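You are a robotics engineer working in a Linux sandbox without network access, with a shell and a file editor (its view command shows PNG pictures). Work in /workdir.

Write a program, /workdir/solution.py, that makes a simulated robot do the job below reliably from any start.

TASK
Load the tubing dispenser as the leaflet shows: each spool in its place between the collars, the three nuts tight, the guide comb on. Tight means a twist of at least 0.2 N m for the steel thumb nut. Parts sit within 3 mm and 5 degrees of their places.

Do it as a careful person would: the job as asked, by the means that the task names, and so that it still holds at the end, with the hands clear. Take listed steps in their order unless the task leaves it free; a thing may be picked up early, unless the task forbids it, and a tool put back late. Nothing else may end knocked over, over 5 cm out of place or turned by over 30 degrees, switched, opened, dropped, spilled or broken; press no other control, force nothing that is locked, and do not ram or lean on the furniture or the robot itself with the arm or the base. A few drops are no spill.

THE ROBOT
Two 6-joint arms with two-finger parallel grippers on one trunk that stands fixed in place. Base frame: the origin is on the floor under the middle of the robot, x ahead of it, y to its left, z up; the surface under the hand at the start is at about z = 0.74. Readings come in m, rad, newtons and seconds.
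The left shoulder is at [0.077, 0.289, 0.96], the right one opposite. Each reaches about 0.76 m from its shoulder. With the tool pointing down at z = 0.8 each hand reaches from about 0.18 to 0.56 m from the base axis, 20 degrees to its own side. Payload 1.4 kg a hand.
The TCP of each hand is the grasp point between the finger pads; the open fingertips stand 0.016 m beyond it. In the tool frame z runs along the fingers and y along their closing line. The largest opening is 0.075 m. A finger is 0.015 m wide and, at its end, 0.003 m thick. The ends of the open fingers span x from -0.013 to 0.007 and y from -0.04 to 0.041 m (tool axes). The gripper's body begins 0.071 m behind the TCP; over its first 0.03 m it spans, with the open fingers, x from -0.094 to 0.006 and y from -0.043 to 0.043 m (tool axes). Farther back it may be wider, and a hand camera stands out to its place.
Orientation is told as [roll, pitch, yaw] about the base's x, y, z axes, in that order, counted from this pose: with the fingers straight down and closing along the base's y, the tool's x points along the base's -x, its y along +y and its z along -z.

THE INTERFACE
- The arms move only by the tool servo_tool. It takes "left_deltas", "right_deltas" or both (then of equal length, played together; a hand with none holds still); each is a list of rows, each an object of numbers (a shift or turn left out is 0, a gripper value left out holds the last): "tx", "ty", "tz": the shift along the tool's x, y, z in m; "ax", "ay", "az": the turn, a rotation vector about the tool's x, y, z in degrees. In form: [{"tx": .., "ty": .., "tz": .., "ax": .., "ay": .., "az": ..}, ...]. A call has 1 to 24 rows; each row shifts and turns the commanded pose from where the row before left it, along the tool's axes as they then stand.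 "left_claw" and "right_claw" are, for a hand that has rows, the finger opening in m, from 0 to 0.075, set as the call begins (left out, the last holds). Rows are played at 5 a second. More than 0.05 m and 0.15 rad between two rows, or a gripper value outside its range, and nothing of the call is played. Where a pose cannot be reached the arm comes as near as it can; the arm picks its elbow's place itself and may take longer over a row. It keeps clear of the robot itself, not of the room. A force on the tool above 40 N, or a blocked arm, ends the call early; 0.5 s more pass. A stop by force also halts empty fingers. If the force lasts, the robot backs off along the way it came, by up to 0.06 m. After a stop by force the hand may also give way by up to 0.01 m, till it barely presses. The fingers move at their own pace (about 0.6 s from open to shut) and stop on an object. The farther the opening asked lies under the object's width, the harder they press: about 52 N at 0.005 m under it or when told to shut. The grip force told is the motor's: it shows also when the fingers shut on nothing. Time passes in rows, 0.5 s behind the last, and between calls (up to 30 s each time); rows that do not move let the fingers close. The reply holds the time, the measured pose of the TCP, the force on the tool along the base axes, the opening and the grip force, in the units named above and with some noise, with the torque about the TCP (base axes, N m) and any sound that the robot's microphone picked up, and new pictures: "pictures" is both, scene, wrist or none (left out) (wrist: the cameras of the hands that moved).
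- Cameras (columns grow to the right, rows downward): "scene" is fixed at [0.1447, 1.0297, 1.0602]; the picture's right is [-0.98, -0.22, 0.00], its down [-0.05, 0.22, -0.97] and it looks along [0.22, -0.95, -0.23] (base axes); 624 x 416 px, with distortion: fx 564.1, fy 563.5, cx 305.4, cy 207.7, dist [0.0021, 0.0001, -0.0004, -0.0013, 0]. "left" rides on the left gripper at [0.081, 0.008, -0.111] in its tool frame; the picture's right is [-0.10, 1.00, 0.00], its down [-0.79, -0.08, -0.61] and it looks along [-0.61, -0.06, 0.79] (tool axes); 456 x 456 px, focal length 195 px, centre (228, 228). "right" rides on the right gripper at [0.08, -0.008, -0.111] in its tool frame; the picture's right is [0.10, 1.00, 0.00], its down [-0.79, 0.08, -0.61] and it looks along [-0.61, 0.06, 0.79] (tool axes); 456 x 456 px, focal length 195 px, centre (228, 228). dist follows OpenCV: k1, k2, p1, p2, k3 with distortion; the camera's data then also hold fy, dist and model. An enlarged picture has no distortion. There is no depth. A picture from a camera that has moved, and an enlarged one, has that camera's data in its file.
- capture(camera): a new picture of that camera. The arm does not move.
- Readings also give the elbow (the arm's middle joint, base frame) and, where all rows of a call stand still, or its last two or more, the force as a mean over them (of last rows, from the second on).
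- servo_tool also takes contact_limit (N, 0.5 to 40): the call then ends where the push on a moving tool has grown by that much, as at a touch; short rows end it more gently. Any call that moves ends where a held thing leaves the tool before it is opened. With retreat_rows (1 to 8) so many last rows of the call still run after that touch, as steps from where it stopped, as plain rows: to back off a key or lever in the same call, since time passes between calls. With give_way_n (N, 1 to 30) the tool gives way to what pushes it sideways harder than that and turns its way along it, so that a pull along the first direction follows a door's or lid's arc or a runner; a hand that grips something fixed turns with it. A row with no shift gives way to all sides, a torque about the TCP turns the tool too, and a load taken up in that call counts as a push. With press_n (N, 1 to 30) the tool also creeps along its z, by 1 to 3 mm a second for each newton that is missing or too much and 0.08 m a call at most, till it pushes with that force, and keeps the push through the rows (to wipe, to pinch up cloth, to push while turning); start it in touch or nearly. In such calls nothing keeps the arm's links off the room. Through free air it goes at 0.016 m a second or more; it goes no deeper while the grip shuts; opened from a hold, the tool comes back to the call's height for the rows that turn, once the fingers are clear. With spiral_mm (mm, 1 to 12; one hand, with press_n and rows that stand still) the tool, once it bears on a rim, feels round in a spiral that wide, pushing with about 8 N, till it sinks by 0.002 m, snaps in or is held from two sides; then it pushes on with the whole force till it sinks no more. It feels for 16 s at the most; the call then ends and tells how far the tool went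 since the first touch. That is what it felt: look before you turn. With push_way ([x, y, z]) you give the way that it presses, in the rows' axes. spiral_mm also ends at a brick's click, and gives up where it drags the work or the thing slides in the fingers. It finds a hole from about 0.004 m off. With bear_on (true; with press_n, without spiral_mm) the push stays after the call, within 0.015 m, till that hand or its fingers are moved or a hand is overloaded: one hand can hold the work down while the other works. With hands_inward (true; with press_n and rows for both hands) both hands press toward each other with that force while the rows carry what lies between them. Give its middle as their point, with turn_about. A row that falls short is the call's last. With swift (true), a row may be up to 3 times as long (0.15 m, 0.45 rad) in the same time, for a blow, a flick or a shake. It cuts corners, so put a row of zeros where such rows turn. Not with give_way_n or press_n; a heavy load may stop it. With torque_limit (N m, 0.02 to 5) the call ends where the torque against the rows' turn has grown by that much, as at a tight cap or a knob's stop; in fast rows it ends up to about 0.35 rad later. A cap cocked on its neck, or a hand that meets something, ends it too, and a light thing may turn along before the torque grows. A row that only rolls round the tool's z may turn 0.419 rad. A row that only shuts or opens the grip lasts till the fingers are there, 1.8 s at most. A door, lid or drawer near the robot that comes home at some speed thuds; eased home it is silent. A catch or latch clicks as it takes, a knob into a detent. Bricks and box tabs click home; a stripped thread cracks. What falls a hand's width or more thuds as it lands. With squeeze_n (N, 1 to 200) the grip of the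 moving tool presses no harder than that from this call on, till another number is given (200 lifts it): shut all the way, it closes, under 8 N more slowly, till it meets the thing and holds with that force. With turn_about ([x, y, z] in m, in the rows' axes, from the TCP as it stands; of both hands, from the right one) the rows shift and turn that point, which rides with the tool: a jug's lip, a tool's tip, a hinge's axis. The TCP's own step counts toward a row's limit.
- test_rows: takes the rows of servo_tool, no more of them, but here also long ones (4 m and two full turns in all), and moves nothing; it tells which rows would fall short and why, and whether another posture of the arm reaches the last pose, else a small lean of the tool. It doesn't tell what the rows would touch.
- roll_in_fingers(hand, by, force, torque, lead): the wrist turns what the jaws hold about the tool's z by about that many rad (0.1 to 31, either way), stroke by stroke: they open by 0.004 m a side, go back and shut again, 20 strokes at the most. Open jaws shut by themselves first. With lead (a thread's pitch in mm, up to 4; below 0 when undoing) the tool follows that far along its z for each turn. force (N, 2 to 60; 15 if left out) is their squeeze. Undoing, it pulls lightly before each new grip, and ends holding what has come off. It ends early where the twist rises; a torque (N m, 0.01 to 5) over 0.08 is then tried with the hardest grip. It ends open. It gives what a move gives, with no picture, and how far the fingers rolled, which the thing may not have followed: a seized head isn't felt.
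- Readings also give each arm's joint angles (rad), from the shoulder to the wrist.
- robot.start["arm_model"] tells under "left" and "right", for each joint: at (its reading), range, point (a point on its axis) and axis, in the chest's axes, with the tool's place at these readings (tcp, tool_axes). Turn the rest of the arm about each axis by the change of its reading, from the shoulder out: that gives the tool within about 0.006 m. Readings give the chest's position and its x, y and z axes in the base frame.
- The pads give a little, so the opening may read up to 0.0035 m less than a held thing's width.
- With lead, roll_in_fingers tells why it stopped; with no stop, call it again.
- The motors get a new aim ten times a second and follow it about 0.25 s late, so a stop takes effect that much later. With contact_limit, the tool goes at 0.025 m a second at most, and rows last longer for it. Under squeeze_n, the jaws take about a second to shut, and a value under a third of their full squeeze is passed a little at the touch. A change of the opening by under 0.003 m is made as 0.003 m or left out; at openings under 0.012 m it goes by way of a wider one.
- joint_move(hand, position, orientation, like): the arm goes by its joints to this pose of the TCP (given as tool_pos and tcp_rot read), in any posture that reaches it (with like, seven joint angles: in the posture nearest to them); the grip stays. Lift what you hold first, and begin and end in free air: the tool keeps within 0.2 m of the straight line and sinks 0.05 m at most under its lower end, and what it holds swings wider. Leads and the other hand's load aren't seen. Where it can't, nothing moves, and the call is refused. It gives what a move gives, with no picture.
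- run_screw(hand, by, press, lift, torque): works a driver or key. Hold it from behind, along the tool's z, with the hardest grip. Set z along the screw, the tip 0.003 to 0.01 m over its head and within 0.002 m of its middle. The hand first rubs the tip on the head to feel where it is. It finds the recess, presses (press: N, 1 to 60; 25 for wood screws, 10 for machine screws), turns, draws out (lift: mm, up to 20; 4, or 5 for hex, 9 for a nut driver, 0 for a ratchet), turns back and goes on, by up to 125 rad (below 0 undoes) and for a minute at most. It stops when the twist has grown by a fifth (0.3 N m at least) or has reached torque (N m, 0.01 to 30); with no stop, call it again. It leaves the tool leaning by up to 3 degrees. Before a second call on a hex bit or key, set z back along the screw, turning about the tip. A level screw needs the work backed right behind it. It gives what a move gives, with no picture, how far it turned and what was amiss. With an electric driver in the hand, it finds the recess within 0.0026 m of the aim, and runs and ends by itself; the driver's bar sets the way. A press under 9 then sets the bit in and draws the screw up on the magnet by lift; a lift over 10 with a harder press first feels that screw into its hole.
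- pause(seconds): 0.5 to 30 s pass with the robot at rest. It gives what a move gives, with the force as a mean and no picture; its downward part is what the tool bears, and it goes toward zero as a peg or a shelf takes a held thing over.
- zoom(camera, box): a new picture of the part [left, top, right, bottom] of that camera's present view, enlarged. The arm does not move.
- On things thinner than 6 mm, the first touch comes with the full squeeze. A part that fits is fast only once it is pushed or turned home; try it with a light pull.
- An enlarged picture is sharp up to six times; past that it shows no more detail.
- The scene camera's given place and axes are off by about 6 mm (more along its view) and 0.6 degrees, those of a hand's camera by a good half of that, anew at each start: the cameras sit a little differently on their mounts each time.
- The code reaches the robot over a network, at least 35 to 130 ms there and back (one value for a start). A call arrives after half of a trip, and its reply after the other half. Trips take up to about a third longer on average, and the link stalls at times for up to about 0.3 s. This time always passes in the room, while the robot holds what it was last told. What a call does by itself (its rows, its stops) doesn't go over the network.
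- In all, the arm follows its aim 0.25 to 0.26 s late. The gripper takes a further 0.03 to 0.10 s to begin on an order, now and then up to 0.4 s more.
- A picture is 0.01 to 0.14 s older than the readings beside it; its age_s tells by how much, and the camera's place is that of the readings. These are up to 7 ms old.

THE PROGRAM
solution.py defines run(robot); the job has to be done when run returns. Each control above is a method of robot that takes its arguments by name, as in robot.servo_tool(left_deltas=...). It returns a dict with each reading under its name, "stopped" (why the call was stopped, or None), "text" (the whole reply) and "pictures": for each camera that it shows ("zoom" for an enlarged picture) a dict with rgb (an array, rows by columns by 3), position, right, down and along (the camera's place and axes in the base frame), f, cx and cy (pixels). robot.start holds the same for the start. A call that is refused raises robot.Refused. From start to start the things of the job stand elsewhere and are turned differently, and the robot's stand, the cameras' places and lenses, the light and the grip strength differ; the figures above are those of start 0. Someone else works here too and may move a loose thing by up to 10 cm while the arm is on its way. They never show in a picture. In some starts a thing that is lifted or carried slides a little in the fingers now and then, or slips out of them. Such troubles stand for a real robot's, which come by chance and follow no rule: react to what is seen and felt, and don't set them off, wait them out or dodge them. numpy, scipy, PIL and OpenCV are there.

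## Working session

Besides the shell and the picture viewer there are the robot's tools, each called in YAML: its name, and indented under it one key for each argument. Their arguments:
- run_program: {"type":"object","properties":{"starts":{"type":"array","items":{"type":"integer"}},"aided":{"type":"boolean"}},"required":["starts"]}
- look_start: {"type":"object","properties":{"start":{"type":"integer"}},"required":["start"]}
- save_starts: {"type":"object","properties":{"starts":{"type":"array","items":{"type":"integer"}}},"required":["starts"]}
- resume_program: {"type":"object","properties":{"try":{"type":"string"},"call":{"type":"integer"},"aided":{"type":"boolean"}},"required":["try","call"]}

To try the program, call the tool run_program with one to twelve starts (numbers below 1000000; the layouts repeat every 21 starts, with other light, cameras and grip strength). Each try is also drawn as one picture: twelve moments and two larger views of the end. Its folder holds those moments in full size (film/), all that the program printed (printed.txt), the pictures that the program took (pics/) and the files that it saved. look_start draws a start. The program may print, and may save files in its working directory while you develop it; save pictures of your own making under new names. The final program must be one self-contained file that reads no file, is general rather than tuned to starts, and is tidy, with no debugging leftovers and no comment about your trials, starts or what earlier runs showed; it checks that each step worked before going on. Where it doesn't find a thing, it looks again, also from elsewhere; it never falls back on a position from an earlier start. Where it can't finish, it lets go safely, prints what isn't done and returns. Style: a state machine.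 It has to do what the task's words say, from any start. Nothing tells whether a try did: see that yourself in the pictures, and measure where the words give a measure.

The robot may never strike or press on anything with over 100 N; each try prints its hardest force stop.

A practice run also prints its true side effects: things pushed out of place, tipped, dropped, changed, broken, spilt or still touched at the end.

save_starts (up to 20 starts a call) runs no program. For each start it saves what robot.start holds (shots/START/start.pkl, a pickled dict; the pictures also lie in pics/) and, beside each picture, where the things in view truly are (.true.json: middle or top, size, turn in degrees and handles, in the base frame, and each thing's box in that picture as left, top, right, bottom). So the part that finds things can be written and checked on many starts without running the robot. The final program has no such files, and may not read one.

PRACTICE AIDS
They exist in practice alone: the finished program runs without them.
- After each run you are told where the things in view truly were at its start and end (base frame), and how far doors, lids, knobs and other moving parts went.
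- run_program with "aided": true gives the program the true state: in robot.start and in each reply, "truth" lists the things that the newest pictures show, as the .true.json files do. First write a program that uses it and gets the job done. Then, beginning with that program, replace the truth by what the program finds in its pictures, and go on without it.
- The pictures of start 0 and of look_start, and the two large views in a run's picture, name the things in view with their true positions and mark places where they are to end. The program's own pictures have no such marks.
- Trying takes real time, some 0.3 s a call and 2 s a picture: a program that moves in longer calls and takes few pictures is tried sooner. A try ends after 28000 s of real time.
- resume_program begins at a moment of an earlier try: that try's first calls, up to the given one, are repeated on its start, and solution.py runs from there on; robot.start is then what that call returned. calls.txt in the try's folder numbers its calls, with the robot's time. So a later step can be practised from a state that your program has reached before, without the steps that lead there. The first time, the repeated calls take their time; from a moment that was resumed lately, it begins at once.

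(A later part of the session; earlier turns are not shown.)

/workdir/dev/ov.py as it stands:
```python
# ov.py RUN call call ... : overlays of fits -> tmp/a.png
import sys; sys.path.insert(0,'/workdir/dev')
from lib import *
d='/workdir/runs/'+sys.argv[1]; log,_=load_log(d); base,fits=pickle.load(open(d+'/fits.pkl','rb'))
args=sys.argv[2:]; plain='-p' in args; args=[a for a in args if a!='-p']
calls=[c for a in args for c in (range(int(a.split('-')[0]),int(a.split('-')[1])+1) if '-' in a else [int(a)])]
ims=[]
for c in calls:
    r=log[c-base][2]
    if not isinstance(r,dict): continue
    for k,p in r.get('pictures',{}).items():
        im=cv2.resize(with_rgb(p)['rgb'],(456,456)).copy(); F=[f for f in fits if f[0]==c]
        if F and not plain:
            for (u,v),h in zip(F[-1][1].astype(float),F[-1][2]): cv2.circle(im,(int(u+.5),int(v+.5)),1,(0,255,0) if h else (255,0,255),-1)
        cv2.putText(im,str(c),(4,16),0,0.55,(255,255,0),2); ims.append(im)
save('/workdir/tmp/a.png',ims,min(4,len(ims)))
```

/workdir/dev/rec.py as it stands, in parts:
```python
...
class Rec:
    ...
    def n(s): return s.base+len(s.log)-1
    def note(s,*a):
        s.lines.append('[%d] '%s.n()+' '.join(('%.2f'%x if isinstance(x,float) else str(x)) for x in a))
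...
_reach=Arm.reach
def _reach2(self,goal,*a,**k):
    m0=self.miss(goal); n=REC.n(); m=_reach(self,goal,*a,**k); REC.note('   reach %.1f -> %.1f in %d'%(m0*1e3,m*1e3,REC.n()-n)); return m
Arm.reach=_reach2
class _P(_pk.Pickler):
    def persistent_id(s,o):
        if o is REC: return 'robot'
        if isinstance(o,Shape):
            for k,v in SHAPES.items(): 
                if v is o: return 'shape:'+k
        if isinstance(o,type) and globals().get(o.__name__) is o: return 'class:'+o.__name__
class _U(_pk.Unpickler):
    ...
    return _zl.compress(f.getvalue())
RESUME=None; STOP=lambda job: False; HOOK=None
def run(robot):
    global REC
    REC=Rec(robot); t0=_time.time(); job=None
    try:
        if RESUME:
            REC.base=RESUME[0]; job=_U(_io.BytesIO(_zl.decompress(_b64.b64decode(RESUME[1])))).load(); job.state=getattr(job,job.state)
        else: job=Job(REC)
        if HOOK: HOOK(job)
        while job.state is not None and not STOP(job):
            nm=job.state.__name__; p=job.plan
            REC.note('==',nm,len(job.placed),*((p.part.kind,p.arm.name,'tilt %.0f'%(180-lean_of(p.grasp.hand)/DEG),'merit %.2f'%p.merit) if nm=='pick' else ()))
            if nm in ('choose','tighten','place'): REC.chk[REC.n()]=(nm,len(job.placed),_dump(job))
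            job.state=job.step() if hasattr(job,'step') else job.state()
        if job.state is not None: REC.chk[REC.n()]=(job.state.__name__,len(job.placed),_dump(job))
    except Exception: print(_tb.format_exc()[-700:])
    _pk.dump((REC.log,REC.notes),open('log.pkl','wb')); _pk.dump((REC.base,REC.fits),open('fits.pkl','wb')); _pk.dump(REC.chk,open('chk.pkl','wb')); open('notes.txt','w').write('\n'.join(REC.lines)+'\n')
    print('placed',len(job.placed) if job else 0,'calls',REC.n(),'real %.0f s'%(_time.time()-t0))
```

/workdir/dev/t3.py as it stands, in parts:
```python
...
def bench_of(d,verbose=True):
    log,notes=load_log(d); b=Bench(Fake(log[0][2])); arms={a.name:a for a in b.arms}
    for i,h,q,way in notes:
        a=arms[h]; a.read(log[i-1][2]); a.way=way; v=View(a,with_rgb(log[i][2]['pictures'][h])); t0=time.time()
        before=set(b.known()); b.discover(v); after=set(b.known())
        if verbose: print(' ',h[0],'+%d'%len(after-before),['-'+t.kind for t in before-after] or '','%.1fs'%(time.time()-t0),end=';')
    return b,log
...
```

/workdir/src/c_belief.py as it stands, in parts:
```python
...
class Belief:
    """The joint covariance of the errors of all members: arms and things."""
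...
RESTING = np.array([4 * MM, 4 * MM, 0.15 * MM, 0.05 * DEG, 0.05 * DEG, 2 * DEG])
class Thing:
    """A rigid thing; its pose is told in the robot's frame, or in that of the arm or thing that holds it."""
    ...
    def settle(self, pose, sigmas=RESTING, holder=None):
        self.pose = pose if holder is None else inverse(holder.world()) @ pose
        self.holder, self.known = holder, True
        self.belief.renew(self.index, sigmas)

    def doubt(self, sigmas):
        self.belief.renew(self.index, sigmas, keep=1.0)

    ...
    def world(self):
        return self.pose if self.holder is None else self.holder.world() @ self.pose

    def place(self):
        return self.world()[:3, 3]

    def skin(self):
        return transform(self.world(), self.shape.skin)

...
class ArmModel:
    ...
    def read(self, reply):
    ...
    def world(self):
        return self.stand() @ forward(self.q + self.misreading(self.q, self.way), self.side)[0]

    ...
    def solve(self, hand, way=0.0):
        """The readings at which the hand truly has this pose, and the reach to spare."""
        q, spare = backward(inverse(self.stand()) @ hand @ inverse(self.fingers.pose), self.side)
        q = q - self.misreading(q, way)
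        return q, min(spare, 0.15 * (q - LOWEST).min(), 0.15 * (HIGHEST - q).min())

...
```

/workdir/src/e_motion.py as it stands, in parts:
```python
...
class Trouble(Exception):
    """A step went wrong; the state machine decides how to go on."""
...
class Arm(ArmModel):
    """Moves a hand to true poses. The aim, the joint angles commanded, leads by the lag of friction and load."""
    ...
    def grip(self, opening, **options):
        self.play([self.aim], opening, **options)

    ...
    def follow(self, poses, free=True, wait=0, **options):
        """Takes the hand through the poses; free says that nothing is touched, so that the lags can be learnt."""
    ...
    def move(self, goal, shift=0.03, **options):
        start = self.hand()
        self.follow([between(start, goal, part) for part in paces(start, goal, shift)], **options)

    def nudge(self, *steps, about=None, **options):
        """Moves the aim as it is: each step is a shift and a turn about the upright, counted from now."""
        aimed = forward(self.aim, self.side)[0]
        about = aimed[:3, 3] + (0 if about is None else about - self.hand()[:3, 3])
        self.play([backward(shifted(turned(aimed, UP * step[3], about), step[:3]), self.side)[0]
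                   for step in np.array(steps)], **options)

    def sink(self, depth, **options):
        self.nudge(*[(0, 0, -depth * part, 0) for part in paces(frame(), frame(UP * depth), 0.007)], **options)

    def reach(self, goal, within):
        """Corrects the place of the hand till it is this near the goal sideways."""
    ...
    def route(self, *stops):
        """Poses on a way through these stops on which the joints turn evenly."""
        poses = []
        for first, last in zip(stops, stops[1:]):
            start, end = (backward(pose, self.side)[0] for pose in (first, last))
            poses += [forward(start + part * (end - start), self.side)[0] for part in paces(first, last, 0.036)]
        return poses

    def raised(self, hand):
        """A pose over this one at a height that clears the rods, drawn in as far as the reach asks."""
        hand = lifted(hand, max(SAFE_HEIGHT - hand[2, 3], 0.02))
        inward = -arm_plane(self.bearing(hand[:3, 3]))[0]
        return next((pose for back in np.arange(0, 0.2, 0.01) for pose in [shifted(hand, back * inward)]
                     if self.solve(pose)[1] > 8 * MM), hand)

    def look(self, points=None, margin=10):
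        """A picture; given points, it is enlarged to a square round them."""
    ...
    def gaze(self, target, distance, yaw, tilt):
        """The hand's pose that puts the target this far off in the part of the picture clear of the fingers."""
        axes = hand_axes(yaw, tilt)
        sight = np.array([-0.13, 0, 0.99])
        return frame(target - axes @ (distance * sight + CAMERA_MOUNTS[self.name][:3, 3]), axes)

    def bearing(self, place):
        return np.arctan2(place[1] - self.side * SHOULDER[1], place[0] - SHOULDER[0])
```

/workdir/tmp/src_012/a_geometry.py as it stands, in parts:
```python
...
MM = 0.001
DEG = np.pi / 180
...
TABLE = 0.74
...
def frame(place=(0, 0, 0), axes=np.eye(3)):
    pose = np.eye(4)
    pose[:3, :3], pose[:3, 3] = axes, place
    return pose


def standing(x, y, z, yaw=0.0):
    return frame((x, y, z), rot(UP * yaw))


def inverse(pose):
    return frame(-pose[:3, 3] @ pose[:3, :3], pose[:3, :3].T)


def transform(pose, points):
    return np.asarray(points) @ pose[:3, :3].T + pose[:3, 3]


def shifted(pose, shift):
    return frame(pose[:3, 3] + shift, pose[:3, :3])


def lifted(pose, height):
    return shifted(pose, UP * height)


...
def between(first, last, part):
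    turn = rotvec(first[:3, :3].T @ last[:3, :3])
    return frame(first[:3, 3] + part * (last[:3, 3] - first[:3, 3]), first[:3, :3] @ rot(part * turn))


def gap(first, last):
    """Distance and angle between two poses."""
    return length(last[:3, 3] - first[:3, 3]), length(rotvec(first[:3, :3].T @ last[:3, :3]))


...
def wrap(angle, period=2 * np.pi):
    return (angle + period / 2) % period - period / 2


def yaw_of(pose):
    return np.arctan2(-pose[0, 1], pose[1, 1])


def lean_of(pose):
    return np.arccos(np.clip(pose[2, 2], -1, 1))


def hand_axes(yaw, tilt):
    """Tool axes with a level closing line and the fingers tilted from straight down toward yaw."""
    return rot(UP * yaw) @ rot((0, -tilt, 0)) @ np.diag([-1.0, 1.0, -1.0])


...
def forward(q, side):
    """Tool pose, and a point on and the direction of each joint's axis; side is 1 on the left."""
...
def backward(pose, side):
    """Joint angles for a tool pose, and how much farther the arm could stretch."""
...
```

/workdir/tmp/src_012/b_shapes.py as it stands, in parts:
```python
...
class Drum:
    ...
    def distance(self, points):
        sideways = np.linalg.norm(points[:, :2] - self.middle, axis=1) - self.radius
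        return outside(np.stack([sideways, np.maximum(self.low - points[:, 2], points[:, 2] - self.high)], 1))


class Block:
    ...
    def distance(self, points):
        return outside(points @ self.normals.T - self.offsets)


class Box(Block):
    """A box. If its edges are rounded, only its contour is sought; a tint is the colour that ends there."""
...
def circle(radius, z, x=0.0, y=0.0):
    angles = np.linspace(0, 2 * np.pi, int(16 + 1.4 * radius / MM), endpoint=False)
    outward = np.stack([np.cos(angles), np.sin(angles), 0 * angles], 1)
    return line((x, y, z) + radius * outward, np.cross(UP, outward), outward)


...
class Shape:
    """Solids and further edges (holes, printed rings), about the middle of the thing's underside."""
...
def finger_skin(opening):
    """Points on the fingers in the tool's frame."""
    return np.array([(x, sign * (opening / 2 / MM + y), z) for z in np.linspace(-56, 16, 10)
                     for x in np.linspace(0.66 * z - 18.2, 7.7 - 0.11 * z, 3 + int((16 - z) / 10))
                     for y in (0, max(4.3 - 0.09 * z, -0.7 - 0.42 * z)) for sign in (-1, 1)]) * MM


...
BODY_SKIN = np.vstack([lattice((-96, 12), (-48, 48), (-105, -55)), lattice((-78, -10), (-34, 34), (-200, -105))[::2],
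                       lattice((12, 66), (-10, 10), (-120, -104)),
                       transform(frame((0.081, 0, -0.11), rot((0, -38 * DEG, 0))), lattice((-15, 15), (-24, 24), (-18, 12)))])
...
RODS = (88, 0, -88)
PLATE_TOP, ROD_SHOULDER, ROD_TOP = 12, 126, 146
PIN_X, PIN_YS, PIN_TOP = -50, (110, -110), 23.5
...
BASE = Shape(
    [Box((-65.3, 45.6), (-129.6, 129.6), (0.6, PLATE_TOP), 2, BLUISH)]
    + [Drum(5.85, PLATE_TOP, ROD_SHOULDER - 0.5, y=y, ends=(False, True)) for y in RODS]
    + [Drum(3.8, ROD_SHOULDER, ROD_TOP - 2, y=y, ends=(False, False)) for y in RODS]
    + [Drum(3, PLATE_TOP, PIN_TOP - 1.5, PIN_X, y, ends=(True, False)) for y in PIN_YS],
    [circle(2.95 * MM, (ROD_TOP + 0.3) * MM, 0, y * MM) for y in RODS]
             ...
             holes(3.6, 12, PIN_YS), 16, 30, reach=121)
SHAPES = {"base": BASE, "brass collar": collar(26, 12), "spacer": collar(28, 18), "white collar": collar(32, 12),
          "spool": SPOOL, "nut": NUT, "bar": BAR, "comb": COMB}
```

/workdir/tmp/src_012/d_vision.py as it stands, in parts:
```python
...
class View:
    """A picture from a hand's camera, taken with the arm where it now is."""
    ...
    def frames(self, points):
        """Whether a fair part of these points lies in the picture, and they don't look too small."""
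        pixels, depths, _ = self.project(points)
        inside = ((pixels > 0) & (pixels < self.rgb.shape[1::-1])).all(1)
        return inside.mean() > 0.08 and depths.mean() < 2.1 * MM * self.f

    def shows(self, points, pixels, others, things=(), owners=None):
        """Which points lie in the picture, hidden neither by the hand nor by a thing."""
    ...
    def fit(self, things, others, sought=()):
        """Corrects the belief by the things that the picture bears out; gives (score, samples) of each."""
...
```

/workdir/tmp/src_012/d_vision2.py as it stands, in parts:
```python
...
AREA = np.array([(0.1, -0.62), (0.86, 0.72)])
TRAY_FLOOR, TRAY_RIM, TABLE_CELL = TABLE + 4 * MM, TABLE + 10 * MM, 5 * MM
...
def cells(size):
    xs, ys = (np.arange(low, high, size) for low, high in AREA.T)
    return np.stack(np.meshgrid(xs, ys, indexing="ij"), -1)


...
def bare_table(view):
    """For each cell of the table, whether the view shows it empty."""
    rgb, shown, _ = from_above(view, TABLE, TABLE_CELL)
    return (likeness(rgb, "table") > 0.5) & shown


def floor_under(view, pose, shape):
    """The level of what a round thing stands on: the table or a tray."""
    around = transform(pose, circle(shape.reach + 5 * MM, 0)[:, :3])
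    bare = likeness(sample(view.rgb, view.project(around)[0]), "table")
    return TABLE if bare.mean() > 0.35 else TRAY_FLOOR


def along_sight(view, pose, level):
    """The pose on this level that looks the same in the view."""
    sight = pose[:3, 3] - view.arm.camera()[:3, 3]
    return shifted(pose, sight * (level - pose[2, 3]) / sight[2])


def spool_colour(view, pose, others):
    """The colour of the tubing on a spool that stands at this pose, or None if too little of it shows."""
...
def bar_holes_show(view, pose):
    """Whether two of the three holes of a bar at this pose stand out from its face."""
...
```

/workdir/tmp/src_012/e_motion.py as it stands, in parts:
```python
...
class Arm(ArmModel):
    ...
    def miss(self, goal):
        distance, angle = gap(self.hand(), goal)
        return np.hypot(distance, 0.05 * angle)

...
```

```bash
cd /workdir; cat > src/f_bench.py <<'E'
# ---------------------------------------------------------------- the bench: seeing things and keeping clear of them

ROD_SPOOLS = ("black", "red", "blue"), ("yellow", "green", "orange")
LAYERS = [("brass collar", 12, [None] * 3), ("spool", 24, ROD_SPOOLS[0]), ("spacer", 60, [None] * 3),
          ("spool", 78, ROD_SPOOLS[1]), ("white collar", 114, [None] * 3)]
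STEPS = ([(kind, colour, np.array([0, y, z]) * MM) for kind, z, colours in LAYERS for colour, y in zip(colours, RODS)]
         + [("bar", None, np.array([0, 0, ROD_SHOULDER]) * MM)]
         + [("nut", None, np.array([0, y, ROD_SHOULDER + 12]) * MM) for y in RODS]
         + [("comb", None, np.array([PIN_X, 0, PLATE_TOP]) * MM)])
LOOKOUTS = [(0.36, 0.12, -20, 10), (0.47, 0.06, -30, 22), (0.56, 0.33, 0, 24), (0.36, 0.38, 10, 10),
            (0.26, 0.08, -40, 0), (0.6, 0.12, -20, 32), (0.64, 0.33, 0, 34), (0.45, 0.5, 25, 20)]
GOOD_SCORE, LINK_RADIUS = 0.42, 0.04


class Bench:
    """Both arms and all things."""

    def __init__(self, robot):
        self.belief = Belief()
        self.arms = [Arm(robot, self.belief, name) for name in ("right", "left")]
        self.base = Thing(self.belief, "base", BASE)
        self.parts = [Thing(self.belief, kind, SHAPES[kind], colour) for kind, colour, _ in STEPS]
        self.platform = Thing(self.belief, "platform", PLATFORM)
        self.bare = np.zeros(cells(TABLE_CELL).shape[:2], bool)
        for arm in self.arms:
            View(arm, robot.start["pictures"][arm.name]).fit([arm.fingers], [], [arm.fingers])

    def known(self):
        return [thing for thing in (self.base, *self.parts) if thing.known]

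    def missing(self):
        return [thing for thing in (self.base, *self.parts) if not thing.known]

    def obstacles(self):
        return [self.platform, *self.known()]

    def load(self, arm):
        return next((part for part in self.parts if part.holder is arm), None)

    def observe(self, view, *sought):
        """Corrects the belief by a view; loose things that it doesn't bear out count as missing."""
        things = [thing for thing in self.known() if view.frames(thing.skin())]
        scores = dict.fromkeys(sought, (0.0, 0)) | view.fit(things, self.obstacles(), sought)
        for thing, (score, count) in scores.items():
            if thing.holder is None and count > 40 and score < 0.2:
                thing.known = False
        return scores

    def confirm(self, arm, thing, around=0.0, also=()):
        """Whether an enlarged picture of a thing, and of further points, shows it about where it should be."""
        points = np.vstack([thing.skin(), *also])
        view = arm.look(np.vstack([points + around * offset for offset in (*np.eye(3)[:2], *-np.eye(3)[:2])]))
        score, count = self.observe(view, thing)[thing]
        if thing.colour and spool_colour(view, thing.world(), self.obstacles()) not in (None, thing.colour):
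            return False
        return score > GOOD_SCORE and count > 15

    def discover(self, view):
        """Takes up the missing things that a view shows."""
        self.observe(view, *self.known()[:1])
        found = [(merit + (kind == "base"), kind, pose) for kind in {thing.kind for thing in self.missing()}
                 for merit, pose in (round_candidates if SHAPES[kind].round else long_candidates)(view, kind)]
        for merit, kind, pose in sorted(found, key=lambda each: -each[0]):
            shape = SHAPES[kind]
            core = transform(pose, 0.6 * shape.skin)
            if merit < 0.45 or any(thing.distance(core) < 0 for thing in self.known()):
                continue
            colour = spool_colour(view, pose, self.obstacles()) if kind == "spool" else None
            thing = next((thing for thing in self.missing() if (thing.kind, thing.colour) == (kind, colour)), None)
            if thing is not None:
                if shape.round:
                    pose = along_sight(view, pose, floor_under(view, pose, shape))
                thing.settle(pose, RESTING * (3, 3, 1, 1, 1, 1))
                score, count = view.fit([thing], self.obstacles(), [thing])[thing]
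                thing.known = (score > GOOD_SCORE and count > (25 if shape.round else 100)
                               and (kind != "bar" or bar_holes_show(view, thing.world())))

    def look_from(self, arm, hand):
        self.turn_to(arm)
        self.travel(arm, hand)
        view = arm.look()
        self.discover(view)
        return view

    def map_table(self):
        """Finds out afresh where the table is bare."""
        seen = [bare_table(self.look_from(arm, self.lookout(arm, number))) for arm in self.arms for number in (4, 0, 3)]
        self.bare = cv2.erode(np.any(seen, axis=0).astype(np.uint8), np.ones((5, 5))) > 0

    def is_bare(self, points):
        index = np.round((points[:, :2] - AREA[0]) / TABLE_CELL).astype(int)
        return (index >= 0).all() and (index < self.bare.shape).all() and self.bare[tuple(index.T)].all()

    def lookout(self, arm, number):
        x, y, yaw, tilt = LOOKOUTS[number]
        return arm.gaze(np.array([x, arm.side * y, TABLE]), 0.35, arm.side * yaw * DEG, tilt * DEG)

    def park(self, arm):
        if gap(arm.hand(), self.lookout(arm, 3))[0] > 0.05:
            self.travel(arm, self.lookout(arm, 3))

    def turn_to(self, arm):
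        """Gets the other arm out of this one's way."""
        self.park(self.arms[arm is self.arms[0]])

    def room(self, points, ignored=(), most=0.03):
        """How far these points stay from everything."""
        for thing in self.obstacles():
            if thing not in ignored and thing.holder not in self.arms:
                near = points[np.linalg.norm(points[:, :2] - thing.place()[:2], axis=1) < thing.shape.reach + most]
                most = min(most, thing.distance(near)) if len(near) else most
        return most

    def clearance(self, arm, hand, opening, load=None, ignored=()):
        """How far the arm stays from everything, with the points load that it carries."""
        body = transform(hand, BODY_SKIN)
        points = np.vstack([body, transform(hand, finger_skin(opening))] + ([] if load is None else [load]))
        joints = forward(backward(hand, arm.side)[0], arm.side)[1]
        links = np.vstack([np.linspace(joints[2], joints[3], 9), np.linspace(joints[3], joints[4], 4)])
        return min(body[:, 2].min() - TRAY_RIM, self.room(points, ignored),
                   self.room(links, [*ignored, self.platform], 0.03 + LINK_RADIUS) - LINK_RADIUS)

    def travel(self, arm, goal):
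        """Takes the hand and its load to goal by the shortest of a few ways that is clear."""
        start, part = arm.hand(), self.load(arm)
        load = part and transform(inverse(start), part.skin())

        def room(hand):
            return self.clearance(arm, hand, arm.opening, part and transform(hand, load))

        def is_clear(poses):
            fine = poses + [between(first, last, 0.5) for first, last in zip([start, *poses], poses)]
            return all(room(hand) > min(0.018, *(free - 2 * MM + 0.25 * gap(hand, end)[0] for end, free in ends))
                       and hand[2, 3] > min(start[2, 3], goal[2, 3]) - 0.015 for hand in fine)

        ends = [(start, room(start)), (goal, room(goal))]
        up, down = arm.raised(start), arm.raised(goal)
        for way in [], [arm.raised(between(start, goal, 0.5))], [up], [down], [up, down], [up, self.lookout(arm, 0), down]:
            poses = arm.route(start, *way, goal)
            if is_clear(poses):
                return arm.follow(poses)
        raise Trouble("no clear way for the arm")


E
python3 - <<'E'
p='/workdir/src/b_shapes.py'; s=open(p).read()
s=s.replace('''SHAPES = {"base"''','''PLATFORM = Shape([Box((-200, 172), (-445, 445), (790, 865))], reach=480)
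SHAPES = {"base"''')
open(p,'w').write(s)
E
cat > src/g_plan.py <<'E'
# ---------------------------------------------------------------- choosing arm and grasp

GRIP_POINT = np.array([1, 0, 12]) * MM
HOVER, LEAST_SPARE, LEAST_ROOM = 0.03, 4 * MM, 1.8 * MM
SWEEP_STEP, WIDEST_SWEEP = 10 * DEG, 120 * DEG


class Grasp:
    """A hand's pose in the frame of a part, the part's width between the pads, and a rating."""

    def __init__(self, width, floor, tilt, yaw=0.0, along=0.0, merit=0.0):
        axes = hand_axes(yaw * DEG, tilt * DEG)
        height = floor + 4 * np.cos(tilt * DEG) + max(5 * np.sin(tilt * DEG), -9 * np.sin(tilt * DEG))
        self.hand = frame(np.array([0, along, height]) * MM - axes @ GRIP_POINT, axes)
        self.width, self.merit = width * MM, merit - 0.006 * abs(tilt - 25)
        self.opening = min(self.width + 0.02, 0.075)


GRASPS = {"bar": [Grasp(26, 2.5, tilt, 90, along, -0.004 * abs(along)) for tilt in range(0, 50, 8) for along in (0, -30, 30)],
          "comb": [Grasp(32, 14.5, tilt) for tilt in range(-30, 60, 5)],
          "nut": [Grasp(25, 4, tilt) for tilt in range(0, 62, 5)],
          "spool": [Grasp(56, 7, tilt) for tilt in range(10, 62, 5)]}
GRASPS |= {kind: [Grasp(SHAPES[kind].width / MM, 2.7, tilt) for tilt in range(10, 62, 5)]
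           for kind in ("brass collar", "spacer", "white collar")}


def spun(pose, angle):
    return pose @ standing(0, 0, 0, angle)


class Station:
    """A way for an arm to hold a part at a place: the part's pose, and how far short of it the hand must stop."""

    def __init__(self, merit, arm, grasp, pose, short=0.0, sweep=0.0):
        self.merit, self.arm, self.grasp, self.pose, self.short, self.sweep = merit, arm, grasp, pose, short, sweep


class Plan:
    """An arm takes a part from one station to another, which is its seat or a spot on the table."""

    def __init__(self, part, source, goal, aside=False):
        self.part, self.source, self.goal, self.aside = part, source, goal, aside
        self.arm, self.grasp = source.arm, source.grasp
        self.merit = min(source.merit, goal.merit) + 0.2 * max(source.merit, goal.merit)


def best(options):
    return max(filter(None, options), key=lambda option: option.merit, default=None)


class Planner:
    def __init__(self, bench):
        self.bench = bench

    def entry(self, pose):
        """How far above this pose a part meets the tips of the rods or pins; 0 away from them."""
        x, y, z = transform(inverse(self.bench.base.world()), pose[:3, 3]) / MM
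        if abs(x) < 10 and min(abs(y - rod) for rod in RODS) < 10:
            return (ROD_TOP - z) * MM
        return (PIN_TOP - z) * MM if abs(x - PIN_X) < 5 and abs(y) < 5 else 0.0

    def rise(self, pose):
        """How far a part must be lifted from this pose to be free."""
        return max(self.entry(pose) + 0.014, 0.02) if self.entry(pose) else HOVER

    def shortfall(self, arm, part, pose, grasp):
        """How far above this pose the hand must stop to stay clear; None if the part can't be let go there."""
        hand, lowest = pose @ grasp.hand, None
        for height in np.linspace(self.rise(pose), 0, int(self.rise(pose) / 0.01) + 2):
            if self.bench.clearance(arm, lifted(hand, height), grasp.opening, ignored=[part]) < LEAST_ROOM:
                break
            lowest = height
        return lowest if lowest is not None and lowest <= max(self.entry(pose) - 0.04, 0) else None

    def ease(self, arm, pose, grasp):
        """A rating of the arm's posture over and at this pose of a part, or None if that is out of reach."""
        hand = pose @ grasp.hand
        (q, low), (_, high) = arm.solve(hand), arm.solve(lifted(hand, self.rise(pose)))
        if min(low, high) > LEAST_SPARE:
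            return min(low, high, 0.03) / 0.03 - 0.2 * abs(q[5]) - 0.2 * abs(q[4] - np.pi / 2) + grasp.merit
        return None

    def station(self, arm, part, pose, grasp):
        """The best way to hold a part that stands like this with this grasp, or None."""
        if part.kind == "nut" and self.entry(pose):
            return self.sweep(arm, part, pose, grasp)
        facing = arm.bearing(pose[:3, 3]) - yaw_of(pose)
        alike = [spun(pose, turn) for turn in (facing + np.arange(-50, 51, 10) * DEG if part.shape.round else (0, np.pi))]
        rated = [(merit, each) for each in alike for merit in [self.ease(arm, each, grasp)] if merit is not None]
        for merit, each in sorted(rated, key=lambda pair: -pair[0]):
            short = self.shortfall(arm, part, each, grasp)
            if short is not None:
                return Station(merit - 4 * short, arm, grasp, each, short)
        return None

    def sweep(self, arm, part, pose, grasp):
        """The station from which the hand can turn a nut farthest clockwise in one stroke, or None."""
        pose = spun(pose, arm.bearing(pose[:3, 3]) - yaw_of(pose))

        def works(angle):
            return (self.ease(arm, spun(pose, angle), grasp) is not None
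                    and self.bench.clearance(arm, spun(pose, angle) @ grasp.hand, grasp.opening, ignored=[part]) > LEAST_ROOM)

        ends = [0.0, 0.0]
        for end, step in enumerate((SWEEP_STEP, -SWEEP_STEP)):
            while abs(ends[end]) < WIDEST_SWEEP / 2 - DEG and works(ends[end] + step):
                ends[end] += step
        sweep = ends[0] - ends[1]
        if sweep < 25 * DEG or not works(0):
            return None
        return Station(sweep / WIDEST_SWEEP + 0.3 * self.ease(arm, pose, grasp), arm, grasp, spun(pose, ends[0]), sweep=sweep)

    def stations(self, part, pose, like=None):
        """All ways to hold a part at this pose, or those with the arm and grasp of one of the stations like."""
        holds = ([(arm, grasp) for arm in self.bench.arms for grasp in GRASPS[part.kind]] if like is None
                 else [(station.arm, station.grasp) for station in like])
        return [station for arm, grasp in holds for station in [self.station(arm, part, pose, grasp)] if station]

    def direct(self, part, goals):
        """The best plan that takes a part to one of the stations goals in one grasp, or None."""
        return best(Plan(part, source, goal) for goal in goals for source in self.stations(part, part.world(), [goal]))

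    def spots(self, part):
        """Poses on the bare table at which a part can be set down, those near the robot's middle first."""
        outline = np.vstack([part.shape.skin, circle(part.shape.width / 2 + 0.016, 0)[:, :3]])
        places = [(x, y) for x in np.arange(0.24, 0.6, 0.02) for y in np.arange(-0.3, 0.41, 0.02)]
        poses = [standing(x, y, TABLE, yaw) for x, y in sorted(places, key=lambda at: np.hypot(at[0] - 0.34, at[1] / 2))
                 for yaw in ([0] if part.shape.round else np.arange(-90, 90, 10) * DEG)]
        return [pose for pose in poses if self.bench.is_bare(transform(pose, outline))
                and self.bench.room(transform(pose, outline), [part]) > 0.008]

    def relay(self, part, goals):
        """A plan that sets a part down where another grasp can take it on to one of the stations goals, or None."""
        sources = self.stations(part, part.world())
        plans, spots = [], self.spots(part)
        for spot in spots[::len(spots) // 150 + 1]:
            onward = best(Plan(part, source, goal) for goal in goals for source in self.stations(part, spot, [goal]))
            plan = onward and best(Plan(part, source, goal, aside=True)
                                   for source in sources for goal in self.stations(part, spot, [source]))
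            if plan:
                plan.merit = min(plan.merit, onward.merit) + 0.2 * max(plan.merit, onward.merit)
                plans.append(plan)
            if len(plans) > 12:
                break
        return best(plans)


E
cat > src/h_job.py <<'E'
# ---------------------------------------------------------------- the state machine

IN_HAND = np.array([0.7 * MM, 0.3 * MM, 0.7 * MM, 0.5 * DEG, 1.5 * DEG, 0.7 * DEG])
SLID = np.array([1 * MM, 0.1 * MM, 1 * MM, 0.2 * DEG, 2 * DEG, 0.2 * DEG])
SEATED = np.array([0.4 * MM, 0.4 * MM, 0.7 * MM, 0.3 * DEG, 0.3 * DEG, 0.3 * DEG])
HOLES = {"bar": (RODS[0], RODS[-1]), "comb": PIN_YS}
MOST_TROUBLES = 8


class Job:
    """Each state is a method that gives the next state."""

    def __init__(self, robot):
        self.robot, self.bench = robot, Bench(robot)
        self.planner = Planner(self.bench)
        self.placed, self.plan, self.troubles = [], None, 0
        self.state = self.search

    def run(self):
        while self.state is not None:
            self.state = self.step()

    def step(self):
        try:
            return self.state()
        except Trouble as trouble:
            print(f"Trouble: {trouble}.")
            return None

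    def seat(self):
        return self.bench.base.world() @ frame(STEPS[len(self.placed)][2])

    def candidates(self):
        """The parts at hand for the leaflet's next step."""
        wanted = STEPS[len(self.placed)][:2]
        return [part for part in self.bench.known() if (part.kind, part.colour) == wanted and part not in self.placed]

    def search(self):
        bench = self.bench
        for numbers in (range(4), range(4, len(LOOKOUTS))):
            for arm in bench.arms:
                if not numbers[0] or bench.missing():
                    for number in numbers:
                        bench.look_from(arm, bench.lookout(arm, number))
        return self.choose

    def choose(self):
        if len(self.placed) == len(STEPS):
            return None
        goals = self.planner.stations(self.candidates()[0], self.seat())
        self.plan = best(self.planner.direct(part, goals) for part in self.candidates())
        if self.plan is None:
            self.bench.map_table()
            self.plan = best(self.planner.relay(part, goals) for part in self.candidates())
        if self.plan is None:
            raise Trouble("out of reach")
        return self.pick

    def pick(self):
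        bench, arm, part, grasp = self.bench, self.plan.arm, self.plan.part, self.plan.grasp
        part.pose = spun(part.pose, yaw_of(self.plan.source.pose) - yaw_of(part.world()))
        bench.turn_to(arm)
        arm.grip(grasp.opening)
        bench.travel(arm, lifted(part.world() @ grasp.hand, min(part.shape.height + 0.012, 0.045)))
        part.doubt(RESTING * (1, 1, 0, 0, 0, 0.5 * (not part.shape.round)))
        if not bench.confirm(arm, part, around=0.06):
            raise Trouble(f"the {part.kind} is not where it was")
        arm.move(part.world() @ grasp.hand, shift=0.012)
        if not bench.confirm(arm, part, around=0.015):
            raise Trouble(f"the {part.kind} is not between the fingers")
        arm.reach(part.world() @ grasp.hand, 1.2 * MM)
        arm.grip(grasp.width - 0.008)
        if not -4.5 * MM < arm.opening - grasp.width < 2 * MM:
            raise Trouble(f"the fingers did not get the {part.kind}")
        hand = arm.hand()
        aside = (hand[:3, 3] - transform(part.world(), grasp.hand[:3, 3])) @ hand[:3, 1]
        part.settle(shifted(part.world(), aside * hand[:3, 1]), IN_HAND, arm)
        arm.move(lifted(hand, HOVER), shift=0.012)
        if not bench.confirm(arm, part):
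            raise Trouble(f"the {part.kind} is not in the hand")
        return self.set_aside if self.plan.aside else self.carry

    def hand_for(self, pose):
        """The hand's pose that gives the part in it this pose."""
        return pose @ inverse(self.plan.part.world()) @ self.plan.arm.hand()

    def goal(self, height=0.0):
        """The pose that the part is to have at this height over its seat."""
        turn = yaw_of(self.plan.goal.pose) - yaw_of(self.seat())
        return lifted(spun(self.seat(), turn if self.plan.part.shape.round else np.round(turn / np.pi) * np.pi), height)

    def holes(self, pose):
        return transform(pose, [(0, y * MM, 0) for y in HOLES.get(self.plan.part.kind, [0])])

    def height(self):
        """How far the highest hole of the part is over its seat."""
        return self.holes(self.plan.part.world())[:, 2].max() - self.seat()[2, 3]

    def set_aside(self):
        bench, arm, part, spot = self.bench, self.plan.arm, self.plan.part, self.plan.goal.pose
        bench.travel(arm, self.hand_for(lifted(spot, HOVER)))
        part.doubt(SLID)
        bench.confirm(arm, part, around=0.1)
        arm.move(self.hand_for(lifted(spot, -2 * MM)), shift=0.008, free=False)
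        arm.grip(self.plan.grasp.opening)
        part.settle(standing(*part.place()[:2], TABLE, yaw_of(part.world())))
        arm.move(lifted(arm.hand(), part.shape.height + 0.015), shift=0.015)
        if not bench.confirm(arm, part, around=0.03):
            raise Trouble(f"the {part.kind} does not stand where it was set down")
        return self.choose

    def carry(self):
        bench, arm, part = self.bench, self.plan.arm, self.plan.part
        bench.travel(arm, self.hand_for(self.goal(self.planner.rise(self.seat()))))
        part.doubt(SLID)
        if not bench.confirm(arm, bench.base):
            raise Trouble("the base is not where it was")
        return self.insert

    def line_up(self, entry):
        """Brings the holes of the part right over the tips."""
        bench, arm, part = self.bench, self.plan.arm, self.plan.part
        for nudges in range(5):
            if nudges % 2 == 0 and not bench.confirm(arm, part, 0.008, self.holes(self.goal(entry - 0.025))):
                raise Trouble(f"the {part.kind} is not in the hand")
            misses = (self.holes(self.goal()) - self.holes(part.world()))[:, :2]
            REC.note("   miss", misses.ravel() / MM, "gap", (self.height() - entry) / MM, "lean", lean_of(part.world()) / DEG)
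            if np.linalg.norm(misses, axis=1).max() < (0.5 * MM if entry < 0.03 else 0.8 * MM):
                break
            turn = 0 if part.shape.round else wrap(yaw_of(self.goal()) - yaw_of(part.world()))
            arm.nudge((*misses.mean(0), 0, turn), about=part.place())

    def wiggle(self, radius):
        """Rubs the part in a widening spiral, to let its holes find the tips."""
        arm, part = self.plan.arm, self.plan.part
        rows = np.arange(1, 23)
        sizes, swing = radius * np.minimum(rows / 14, 1), 0 if part.shape.round else 1 / part.shape.reach
        arm.nudge(*np.stack([sizes * np.cos(0.9 * rows), sizes * np.sin(0.9 * rows), 0 * rows,
                             swing * sizes * np.sin(0.55 * rows)], 1), np.zeros(4), about=part.place())

    def insert(self):
        arm, part, entry = self.plan.arm, self.plan.part, self.planner.entry(self.seat())
        if not self.bench.confirm(arm, part, 0.008, self.holes(self.goal(entry - 0.025))):
            raise Trouble(f"the {part.kind} is not in the hand")
        arm.move(self.hand_for(self.goal(entry + 5 * MM)), shift=0.006)
        self.line_up(entry)
        if part.kind == "nut":
            return self.start_nut
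        level = max(entry - 0.032, 0)
        arm.sink(self.height() - level + 3 * MM)
        REC.note("   sunk", (self.height() - level) / MM, (self.holes(self.goal()) - self.holes(part.world()))[:, :2].ravel() / MM, arm.reply[arm.name + "_force"])
        for radius in (3 * MM, 5 * MM, None):
            if self.height() < level + 4 * MM:
                break
            if radius is None:
                raise Trouble(f"the {part.kind} does not go on")
            self.wiggle(radius)
            REC.note("   wiggled", (self.height() - level) / MM, arm.reply[arm.name + "_force"])
        if level > self.plan.goal.short:
            arm.move(self.hand_for(self.goal(self.plan.goal.short)), shift=0.012, free=False)
            REC.note("   low", self.plan.goal.short / MM, self.height() / MM, arm.reply[arm.name + "_force"])
        return self.release

    def start_nut(self):
        return None

    def release(self):
        arm, part = self.plan.arm, self.plan.part
        rise = self.planner.rise(self.seat()) - self.height()
        arm.grip(self.plan.grasp.opening)
        part.settle(self.goal(), SEATED, self.bench.base)
        arm.move(lifted(arm.hand(), rise), shift=0.02)
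        return self.check

    def check(self):
        bench, arm, part = self.bench, self.plan.arm, self.plan.part
        if not bench.confirm(arm, part, around=0.03):
            raise Trouble(f"the {part.kind} is not in its place")
        self.placed.append(part)
        self.troubles = 0
        return self.choose


def run(robot):
    Job(robot).run()
E
python3 - <<'E'
p='/workdir/dev/rec.py'; s=open(p).read()
s=s.replace("""    m0=self.miss(goal); n=REC.n(); m=_reach(self,goal,*a,**k); REC.note('   reach %.1f -> %.1f in %d'%(m0*1e3,m*1e3,REC.n()-n)); return m""",
"""    m0=(goal-self.hand())[:3,3]*1e3; n=REC.n(); _reach(self,goal,*a,**k); REC.note('   reach',m0,'->',(goal-self.hand())[:3,3]*1e3,'in',REC.n()-n)""")
s=s.replace("""        if isinstance(o,type)""","""        if o is PLATFORM: return 'class:PLATFORM'
        if isinstance(o,type)""")
s=s.replace("'merit %.2f'%p.merit)","'merit %.2f'%p.merit,'aside %s'%(p.goal.pose[:2,3]*100) if p.aside else '')")
s=s.replace("nm in ('choose','tighten','place')","nm in ('choose','tighten','carry','start_nut','recover')")
s=s.replace("RESUME=None;","""def print(*a):
    REC.note('PRINT',*a); __builtins__['print'](*a) if isinstance(__builtins__,dict) else __builtins__.print(*a)
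RESUME=None;""")
open(p,'w').write(s)
E
cp dev/x.py dev/x_dither.py; echo "" > dev/x.py; dev/build.sh dev/rec.py dev/x.py
cat > tmp/p1.py <<'E'
# offline planning check with a synthetic bench from a survey
import sys; sys.path.insert(0,'/workdir/dev')
from lib import *
import t3
b,log=t3.bench_of('/workdir/runs/'+sys.argv[1],False)
print('missing',[(t.kind,t.colour) for t in b.missing()], b.base.place())
P=Planner(b); placed=[]
for kind,colour,at in STEPS:
    seat=b.base.world()@frame(at); c=[p for p in b.known() if (p.kind,p.colour)==(kind,colour) and p not in placed]
    if not c: print(kind,'none'); continue
    t0=time.time(); goals=P.stations(c[0],seat); pl=best(P.direct(p,goals) for p in c)
    print(kind,colour or '',len(goals),'%.1fs'%(time.time()-t0),pl and (pl.arm.name,round(180-lean_of(pl.grasp.hand)/DEG),'m %.2f short %.0f sweep %.0f'%(pl.merit,pl.goal.short*1e3,pl.goal.sweep/DEG)), 'best sweep %.0f'%(best(goals).sweep/DEG) if kind=='nut' and goals else '')
    p=pl.part if pl else c[0]; p.settle(seat,SEATED,b.base); placed.append(p)
E
python3 tmp/p1.py 010_start0; python3 tmp/p1.py 009_start16
```

```text
1537 solution.py
missing [('spool', 'green'), ('comb', None)] [0.38 0.08 0.74]
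brass collar  19 1.6s ('left', 30, 'm 0.96 short 49 sweep 0') 
brass collar  22 1.5s ('left', 30, 'm 0.96 short 49 sweep 0') 
brass collar  22 1.1s ('right', 25, 'm 0.90 short 59 sweep 0') 
spool black 19 1.0s ('left', 25, 'm 1.04 short 39 sweep 0') 
spool red 22 1.2s ('left', 10, 'm 0.85 short 49 sweep 0') 
spool blue 22 1.1s ('left', 25, 'm 1.04 short 39 sweep 0') 
spacer  19 1.7s ('left', 25, 'm 1.15 short 10 sweep 0') 
spacer  22 1.6s ('right', 25, 'm 1.15 short 10 sweep 0') 
spacer  22 1.1s ('right', 25, 'm 1.15 short 10 sweep 0') 
spool yellow 18 0.9s ('left', 25, 'm 1.19 short 0 sweep 0') 
spool none
spool orange 22 1.1s ('left', 25, 'm 1.19 short 0 sweep 0') 
white collar  19 1.5s ('left', 30, 'm 1.16 short 0 sweep 0') 
white collar  22 1.3s ('right', 25, 'm 1.18 short 0 sweep 0') 
white collar  22 0.8s ('right', 25, 'm 1.18 short 0 sweep 0') 
bar  37 1.2s ('right', 24, 'm 0.95 short 0 sweep 0') 
nut  20 1.8s ('right', 35, 'm 1.15 short 0 sweep 100') best sweep 120
nut  24 1.9s ('right', 25, 'm 1.24 short 0 sweep 120') best sweep 120
nut  25 1.5s ('right', 25, 'm 1.24 short 0 sweep 120') best sweep 120
comb none
missing [('brass collar', None), ('brass collar', None), ('spool', 'blue')] [0.58 0.01 0.74]
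brass collar  12 0.7s ('right', 50, 'm 0.78 short 30 sweep 0') 
brass collar none
brass collar none
spool black 11 0.7s ('left', 35, 'm 1.00 short 29 sweep 0') 
spool red 12 0.8s ('left', 50, 'm 0.97 short 10 sweep 0') 
spool none
spacer  12 1.0s ('right', 50, 'm 0.90 short 0 sweep 0') 
spacer  12 0.9s ('right', 40, 'm 1.09 short 0 sweep 0') 
spacer  11 0.6s ('right', 35, 'm 1.13 short 0 sweep 0') 
spool yellow 11 0.7s ('left', 35, 'm 1.12 short 0 sweep 0') 
spool green 12 0.7s ('left', 40, 'm 1.08 short 0 sweep 0') 
spool orange 11 0.6s ('left', 50, 'm 0.97 short 9 sweep 0') 
white collar  12 0.8s ('right', 50, 'm 0.90 short 0 sweep 0') 
white collar  12 0.6s ('right', 40, 'm 1.09 short 0 sweep 0') 
white collar  11 0.4s ('right', 35, 'm 1.13 short 0 sweep 0') 
bar  0 0.0s None 
nut  11 0.9s ('right', 50, 'm 0.72 short 0 sweep 40') best sweep 120
nut  11 0.8s ('right', 50, 'm 1.07 short 0 sweep 100') best sweep 120
nut  11 0.6s ('right', 35, 'm 1.16 short 0 sweep 100') best sweep 120
comb  8 0.2s ('left', 40, 'm 0.84 short 0 sweep 0') 
```

run_program:
  starts: [13]
  aided: true

```text
start 13: the program ran to its end; ended at 189 s after 134 calls; force stops 0; side effects: td spool red is still touched; picture: runs/014_start13/film.png
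truly, at the start (base frame, m): brass foot collar middle [0.398, -0.138, 0.75], turned -103.0 degrees; brass foot collar middle [0.384, -0.198, 0.75], turned -103.0 degrees; brass foot collar middle [0.371, -0.259, 0.75], turned -103.0 degrees; black tubing spool middle [0.463, 0.379, 0.762], turned -25.0 degrees; red tubing spool middle [0.368, 0.299, 0.762], turned 175.0 degrees; blue tubing spool middle [0.551, 0.372, 0.762], turned 15.0 degrees; black spacer middle [0.459, -0.151, 0.753], turned -103.0 degrees; black spacer middle [0.445, -0.212, 0.753], turned -103.0 degrees; black spacer middle [0.431, -0.272, 0.753], turned -103.0 degrees; yellow tubing spool middle [0.543, 0.284, 0.762], turned -105.0 degrees; green tubing spool middle [0.376, 0.387, 0.762], turned -65.0 degrees; orange tubing spool middle [0.456, 0.292, 0.762], turned -145.0 degrees; white brake collar middle [0.519, -0.165, 0.75], turned -103.0 degrees; white brake collar middle [0.505, -0.226, 0.75], turned -103.0 degrees; white brake collar middle [0.492, -0.286, 0.75], turned -103.0 degrees; top bar middle [0.372, 0.067, 0.746], turned -88.0 degrees
truly, at the end (base frame, m): brass foot collar middle [0.49, -0.018, 0.758], turned -79.0 degrees; brass foot collar middle [0.49, 0.07, 0.758], turned -71.0 degrees; black tubing spool middle [0.49, 0.159, 0.782], turned -54.0 degrees; red tubing spool middle [0.493, 0.069, 0.885], turned 146.0 degrees; blue tubing spool middle [0.551, 0.372, 0.762], turned 15.0 degrees; black spacer middle [0.464, -0.153, 0.753], turned -102.0 degrees; black spacer middle [0.45, -0.213, 0.753], turned -103.0 degrees; black spacer middle [0.437, -0.273, 0.753], turned -102.0 degrees; yellow tubing spool middle [0.543, 0.284, 0.762], turned -105.0 degrees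; green tubing spool middle [0.376, 0.387, 0.762], turned -65.0 degrees; orange tubing spool middle [0.456, 0.292, 0.762], turned -145.0 degrees; white brake collar middle [0.524, -0.166, 0.75], turned -102.0 degrees; white brake collar middle [0.511, -0.227, 0.75], turned -102.0 degrees; white brake collar middle [0.497, -0.287, 0.75], turned -103.0 degrees; top bar middle [0.372, 0.067, 0.746], turned -88.0 degrees; tube guide comb middle [0.294, 0.07, 0.755], turned -103.0 degrees
Trouble: the spool does not go on.
placed 4 calls 134 real 167 s
```

```bash
cd /workdir; sed -n '/== choose 0/,$p' runs/014_start13/notes.txt; python3 dev/ov.py 014_start13 118-131
```

```text
[17] == choose 0
[17] == pick 0 brass collar left tilt 30 merit 0.94 
[20]    fit brass collar 0.91/133 | 
[22]    fit brass collar 0.82/133 | 
[23]    reach [ 3.2 -2.4  1.6] -> [ 0.4 -0.5  1.8] in 1
[26]    fit brass collar 0.92/106 | space 0.12/95
[26] == carry 0
[28]    fit base 0.81/600 | 
[28] == insert 0
[29]    fit brass collar 0.99/105 | 
[31]    fit brass collar 0.99/105 | 
[31]    miss [ 0.5 -1. ] gap 3.08 lean 0.38
[32]    miss [ 0.6 -0.1] gap 3.05 lean 0.37
[33]    sunk -2.07 [0.1 0.5] [0.5, 0.3, 1.4]
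[34]    low 49.33 49.47 [0.2, -0.6, 0.7]
[34] == release 0
[36] == check 0
[37]    fit brass collar 0.85/99 | 
[37] == choose 1
[37] == pick 1 brass collar right tilt 40 merit 0.92 
[41]    fit brass collar 0.87/135 | 
[43]    fit brass collar 0.75/135 | nut 0.32/8
[45]    reach [3.2 0.4 0.9] -> [-0.   0.1  1.2] in 2
[48]    fit brass collar 0.89/102 | space 0.28/94 white 0.04/55 white 0.23/54 white 0.15/39 nut 0.18/47
[48] == carry 1
[50]    fit base 0.80/474 | 
[50] == insert 1
[51]    fit brass collar 0.87/102 | 
[53]    fit brass collar 0.89/102 | 
[53]    miss [-0.5  1.1] gap 4.29 lean 0.06
[54]    miss [ 0.4 -0. ] gap 4.19 lean 0.05
[55]    sunk 10.12 [-0.  -0.9] [-1.7, -3.0, 10.0]
[56]    wiggled 8.45 [-2.8, -3.1, 6.8]
[57]    wiggled -11.33 [1.6, 1.2, 0.5]
[58]    low 39.47 38.64 [-1.0, 0.3, 1.2]
[58] == release 1
[60] == check 1
[61]    fit brass collar 0.94/99 | 
[61] == choose 2
[61] == pick 2 brass collar right tilt 30 merit 0.95 
[64]    fit brass collar 0.91/134 | 
[66]    fit brass collar 0.85/134 | 
[70]    reach [1.8 1.8 0.9] -> [-1.   1.1  1.1] in 4
[73]    fit brass collar 0.97/103 | space 0.21/44
[73] == carry 2
[75]    fit base 0.73/591 | 
[75] == insert 2
[76]    fit brass collar 0.96/101 | 
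[78]    fit brass collar 0.91/101 | 
[78]    miss [-0.4  0.7] gap 4.74 lean 0.32
[79]    sunk -2.84 [-0.5 -0.5] [0.1, 0.5, 0.4]
[80]    low 49.33 49.95 [0.1, -0.7, 0.1]
[80] == release 2
[82] == check 2
[83]    fit brass collar 0.92/99 | 
[83] == choose 3
[83] == pick 3 spool left tilt 25 merit 1.02 
[87]    fit spool 0.89/293 | 
[89]    fit spool 0.88/273 | 
[89]    reach [-0.5 -0.7 -0.9] -> [-0.5 -0.7 -0.9] in 0
[92]    fit spool 0.90/271 | 
[92] == carry 3
[94]    fit base 0.83/560 | space 0.22/141 white 0.26/62 white 0.17/147 nut 0.17/61 nut 0.13/15
[94] == insert 3
[95]    fit spool 0.88/271 | 
[97]    fit spool 0.86/271 | 
[97]    miss [0.  1.1] gap 4.46 lean 0.18
[98]    miss [0.2 0.8] gap 3.87 lean 0.16
[100]    fit spool 0.86/271 | 
[100]    miss [-0.1 -1.4] gap 2.87 lean 0.24
[101]    miss [ 0.  -1.2] gap 2.67 lean 0.26
[103]    fit spool 0.86/271 | base 0.06/24
[103]    miss [ 0.4 -0.1] gap 2.38 lean 0.29
[104]    sunk -1.50 [0.2 0.4] [-0.6, 0.8, 0.0]
[105]    low 38.86 37.99 [-0.1, 0.2, 0.6]
[105] == release 3
[107] == check 3
[108]    fit spool 0.92/270 | 
[108] == choose 4
[108] == pick 4 spool left tilt 25 merit 1.02 
[111]    fit spool 0.82/293 | base 0.38/66
[113]    fit spool 0.91/295 | 
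[116]    reach [ 1.7 -0.2  0.1] -> [-0.3  1.   4.3] in 3
[119]    fit spool 0.89/267 | 
[119] == carry 4
[121]    fit base 0.85/449 | space 0.23/23 space 0.24/140 white 0.26/147 nut 0.30/49
[121] == insert 4
[122]    fit spool 0.88/267 | 
[124]    fit spool 0.88/267 | 
[124]    miss [1.  0.2] gap 2.70 lean 0.41
[125]    miss [ 1.1 -0.3] gap 1.93 lean 0.53
[127]    fit spool 0.87/267 | 
[127]    miss [ 1.3 -0.2] gap -0.96 lean 0.85
[128]    miss [ 1.1 -0.3] gap -2.82 lean 1.08
[130]    fit spool 0.87/267 | 
[130]    miss [-2.   0.9] gap -2.00 lean 0.73
[132]    sunk 12.21 [-2.9  0.9] [0.0, -1.4, 7.4]
[133]    wiggled 12.18 [-0.3, 0.1, 6.8]
[134]    wiggled 11.77 [1.7, -0.7, 9.0]
[134] PRINT Trouble: the spool does not go on.
```

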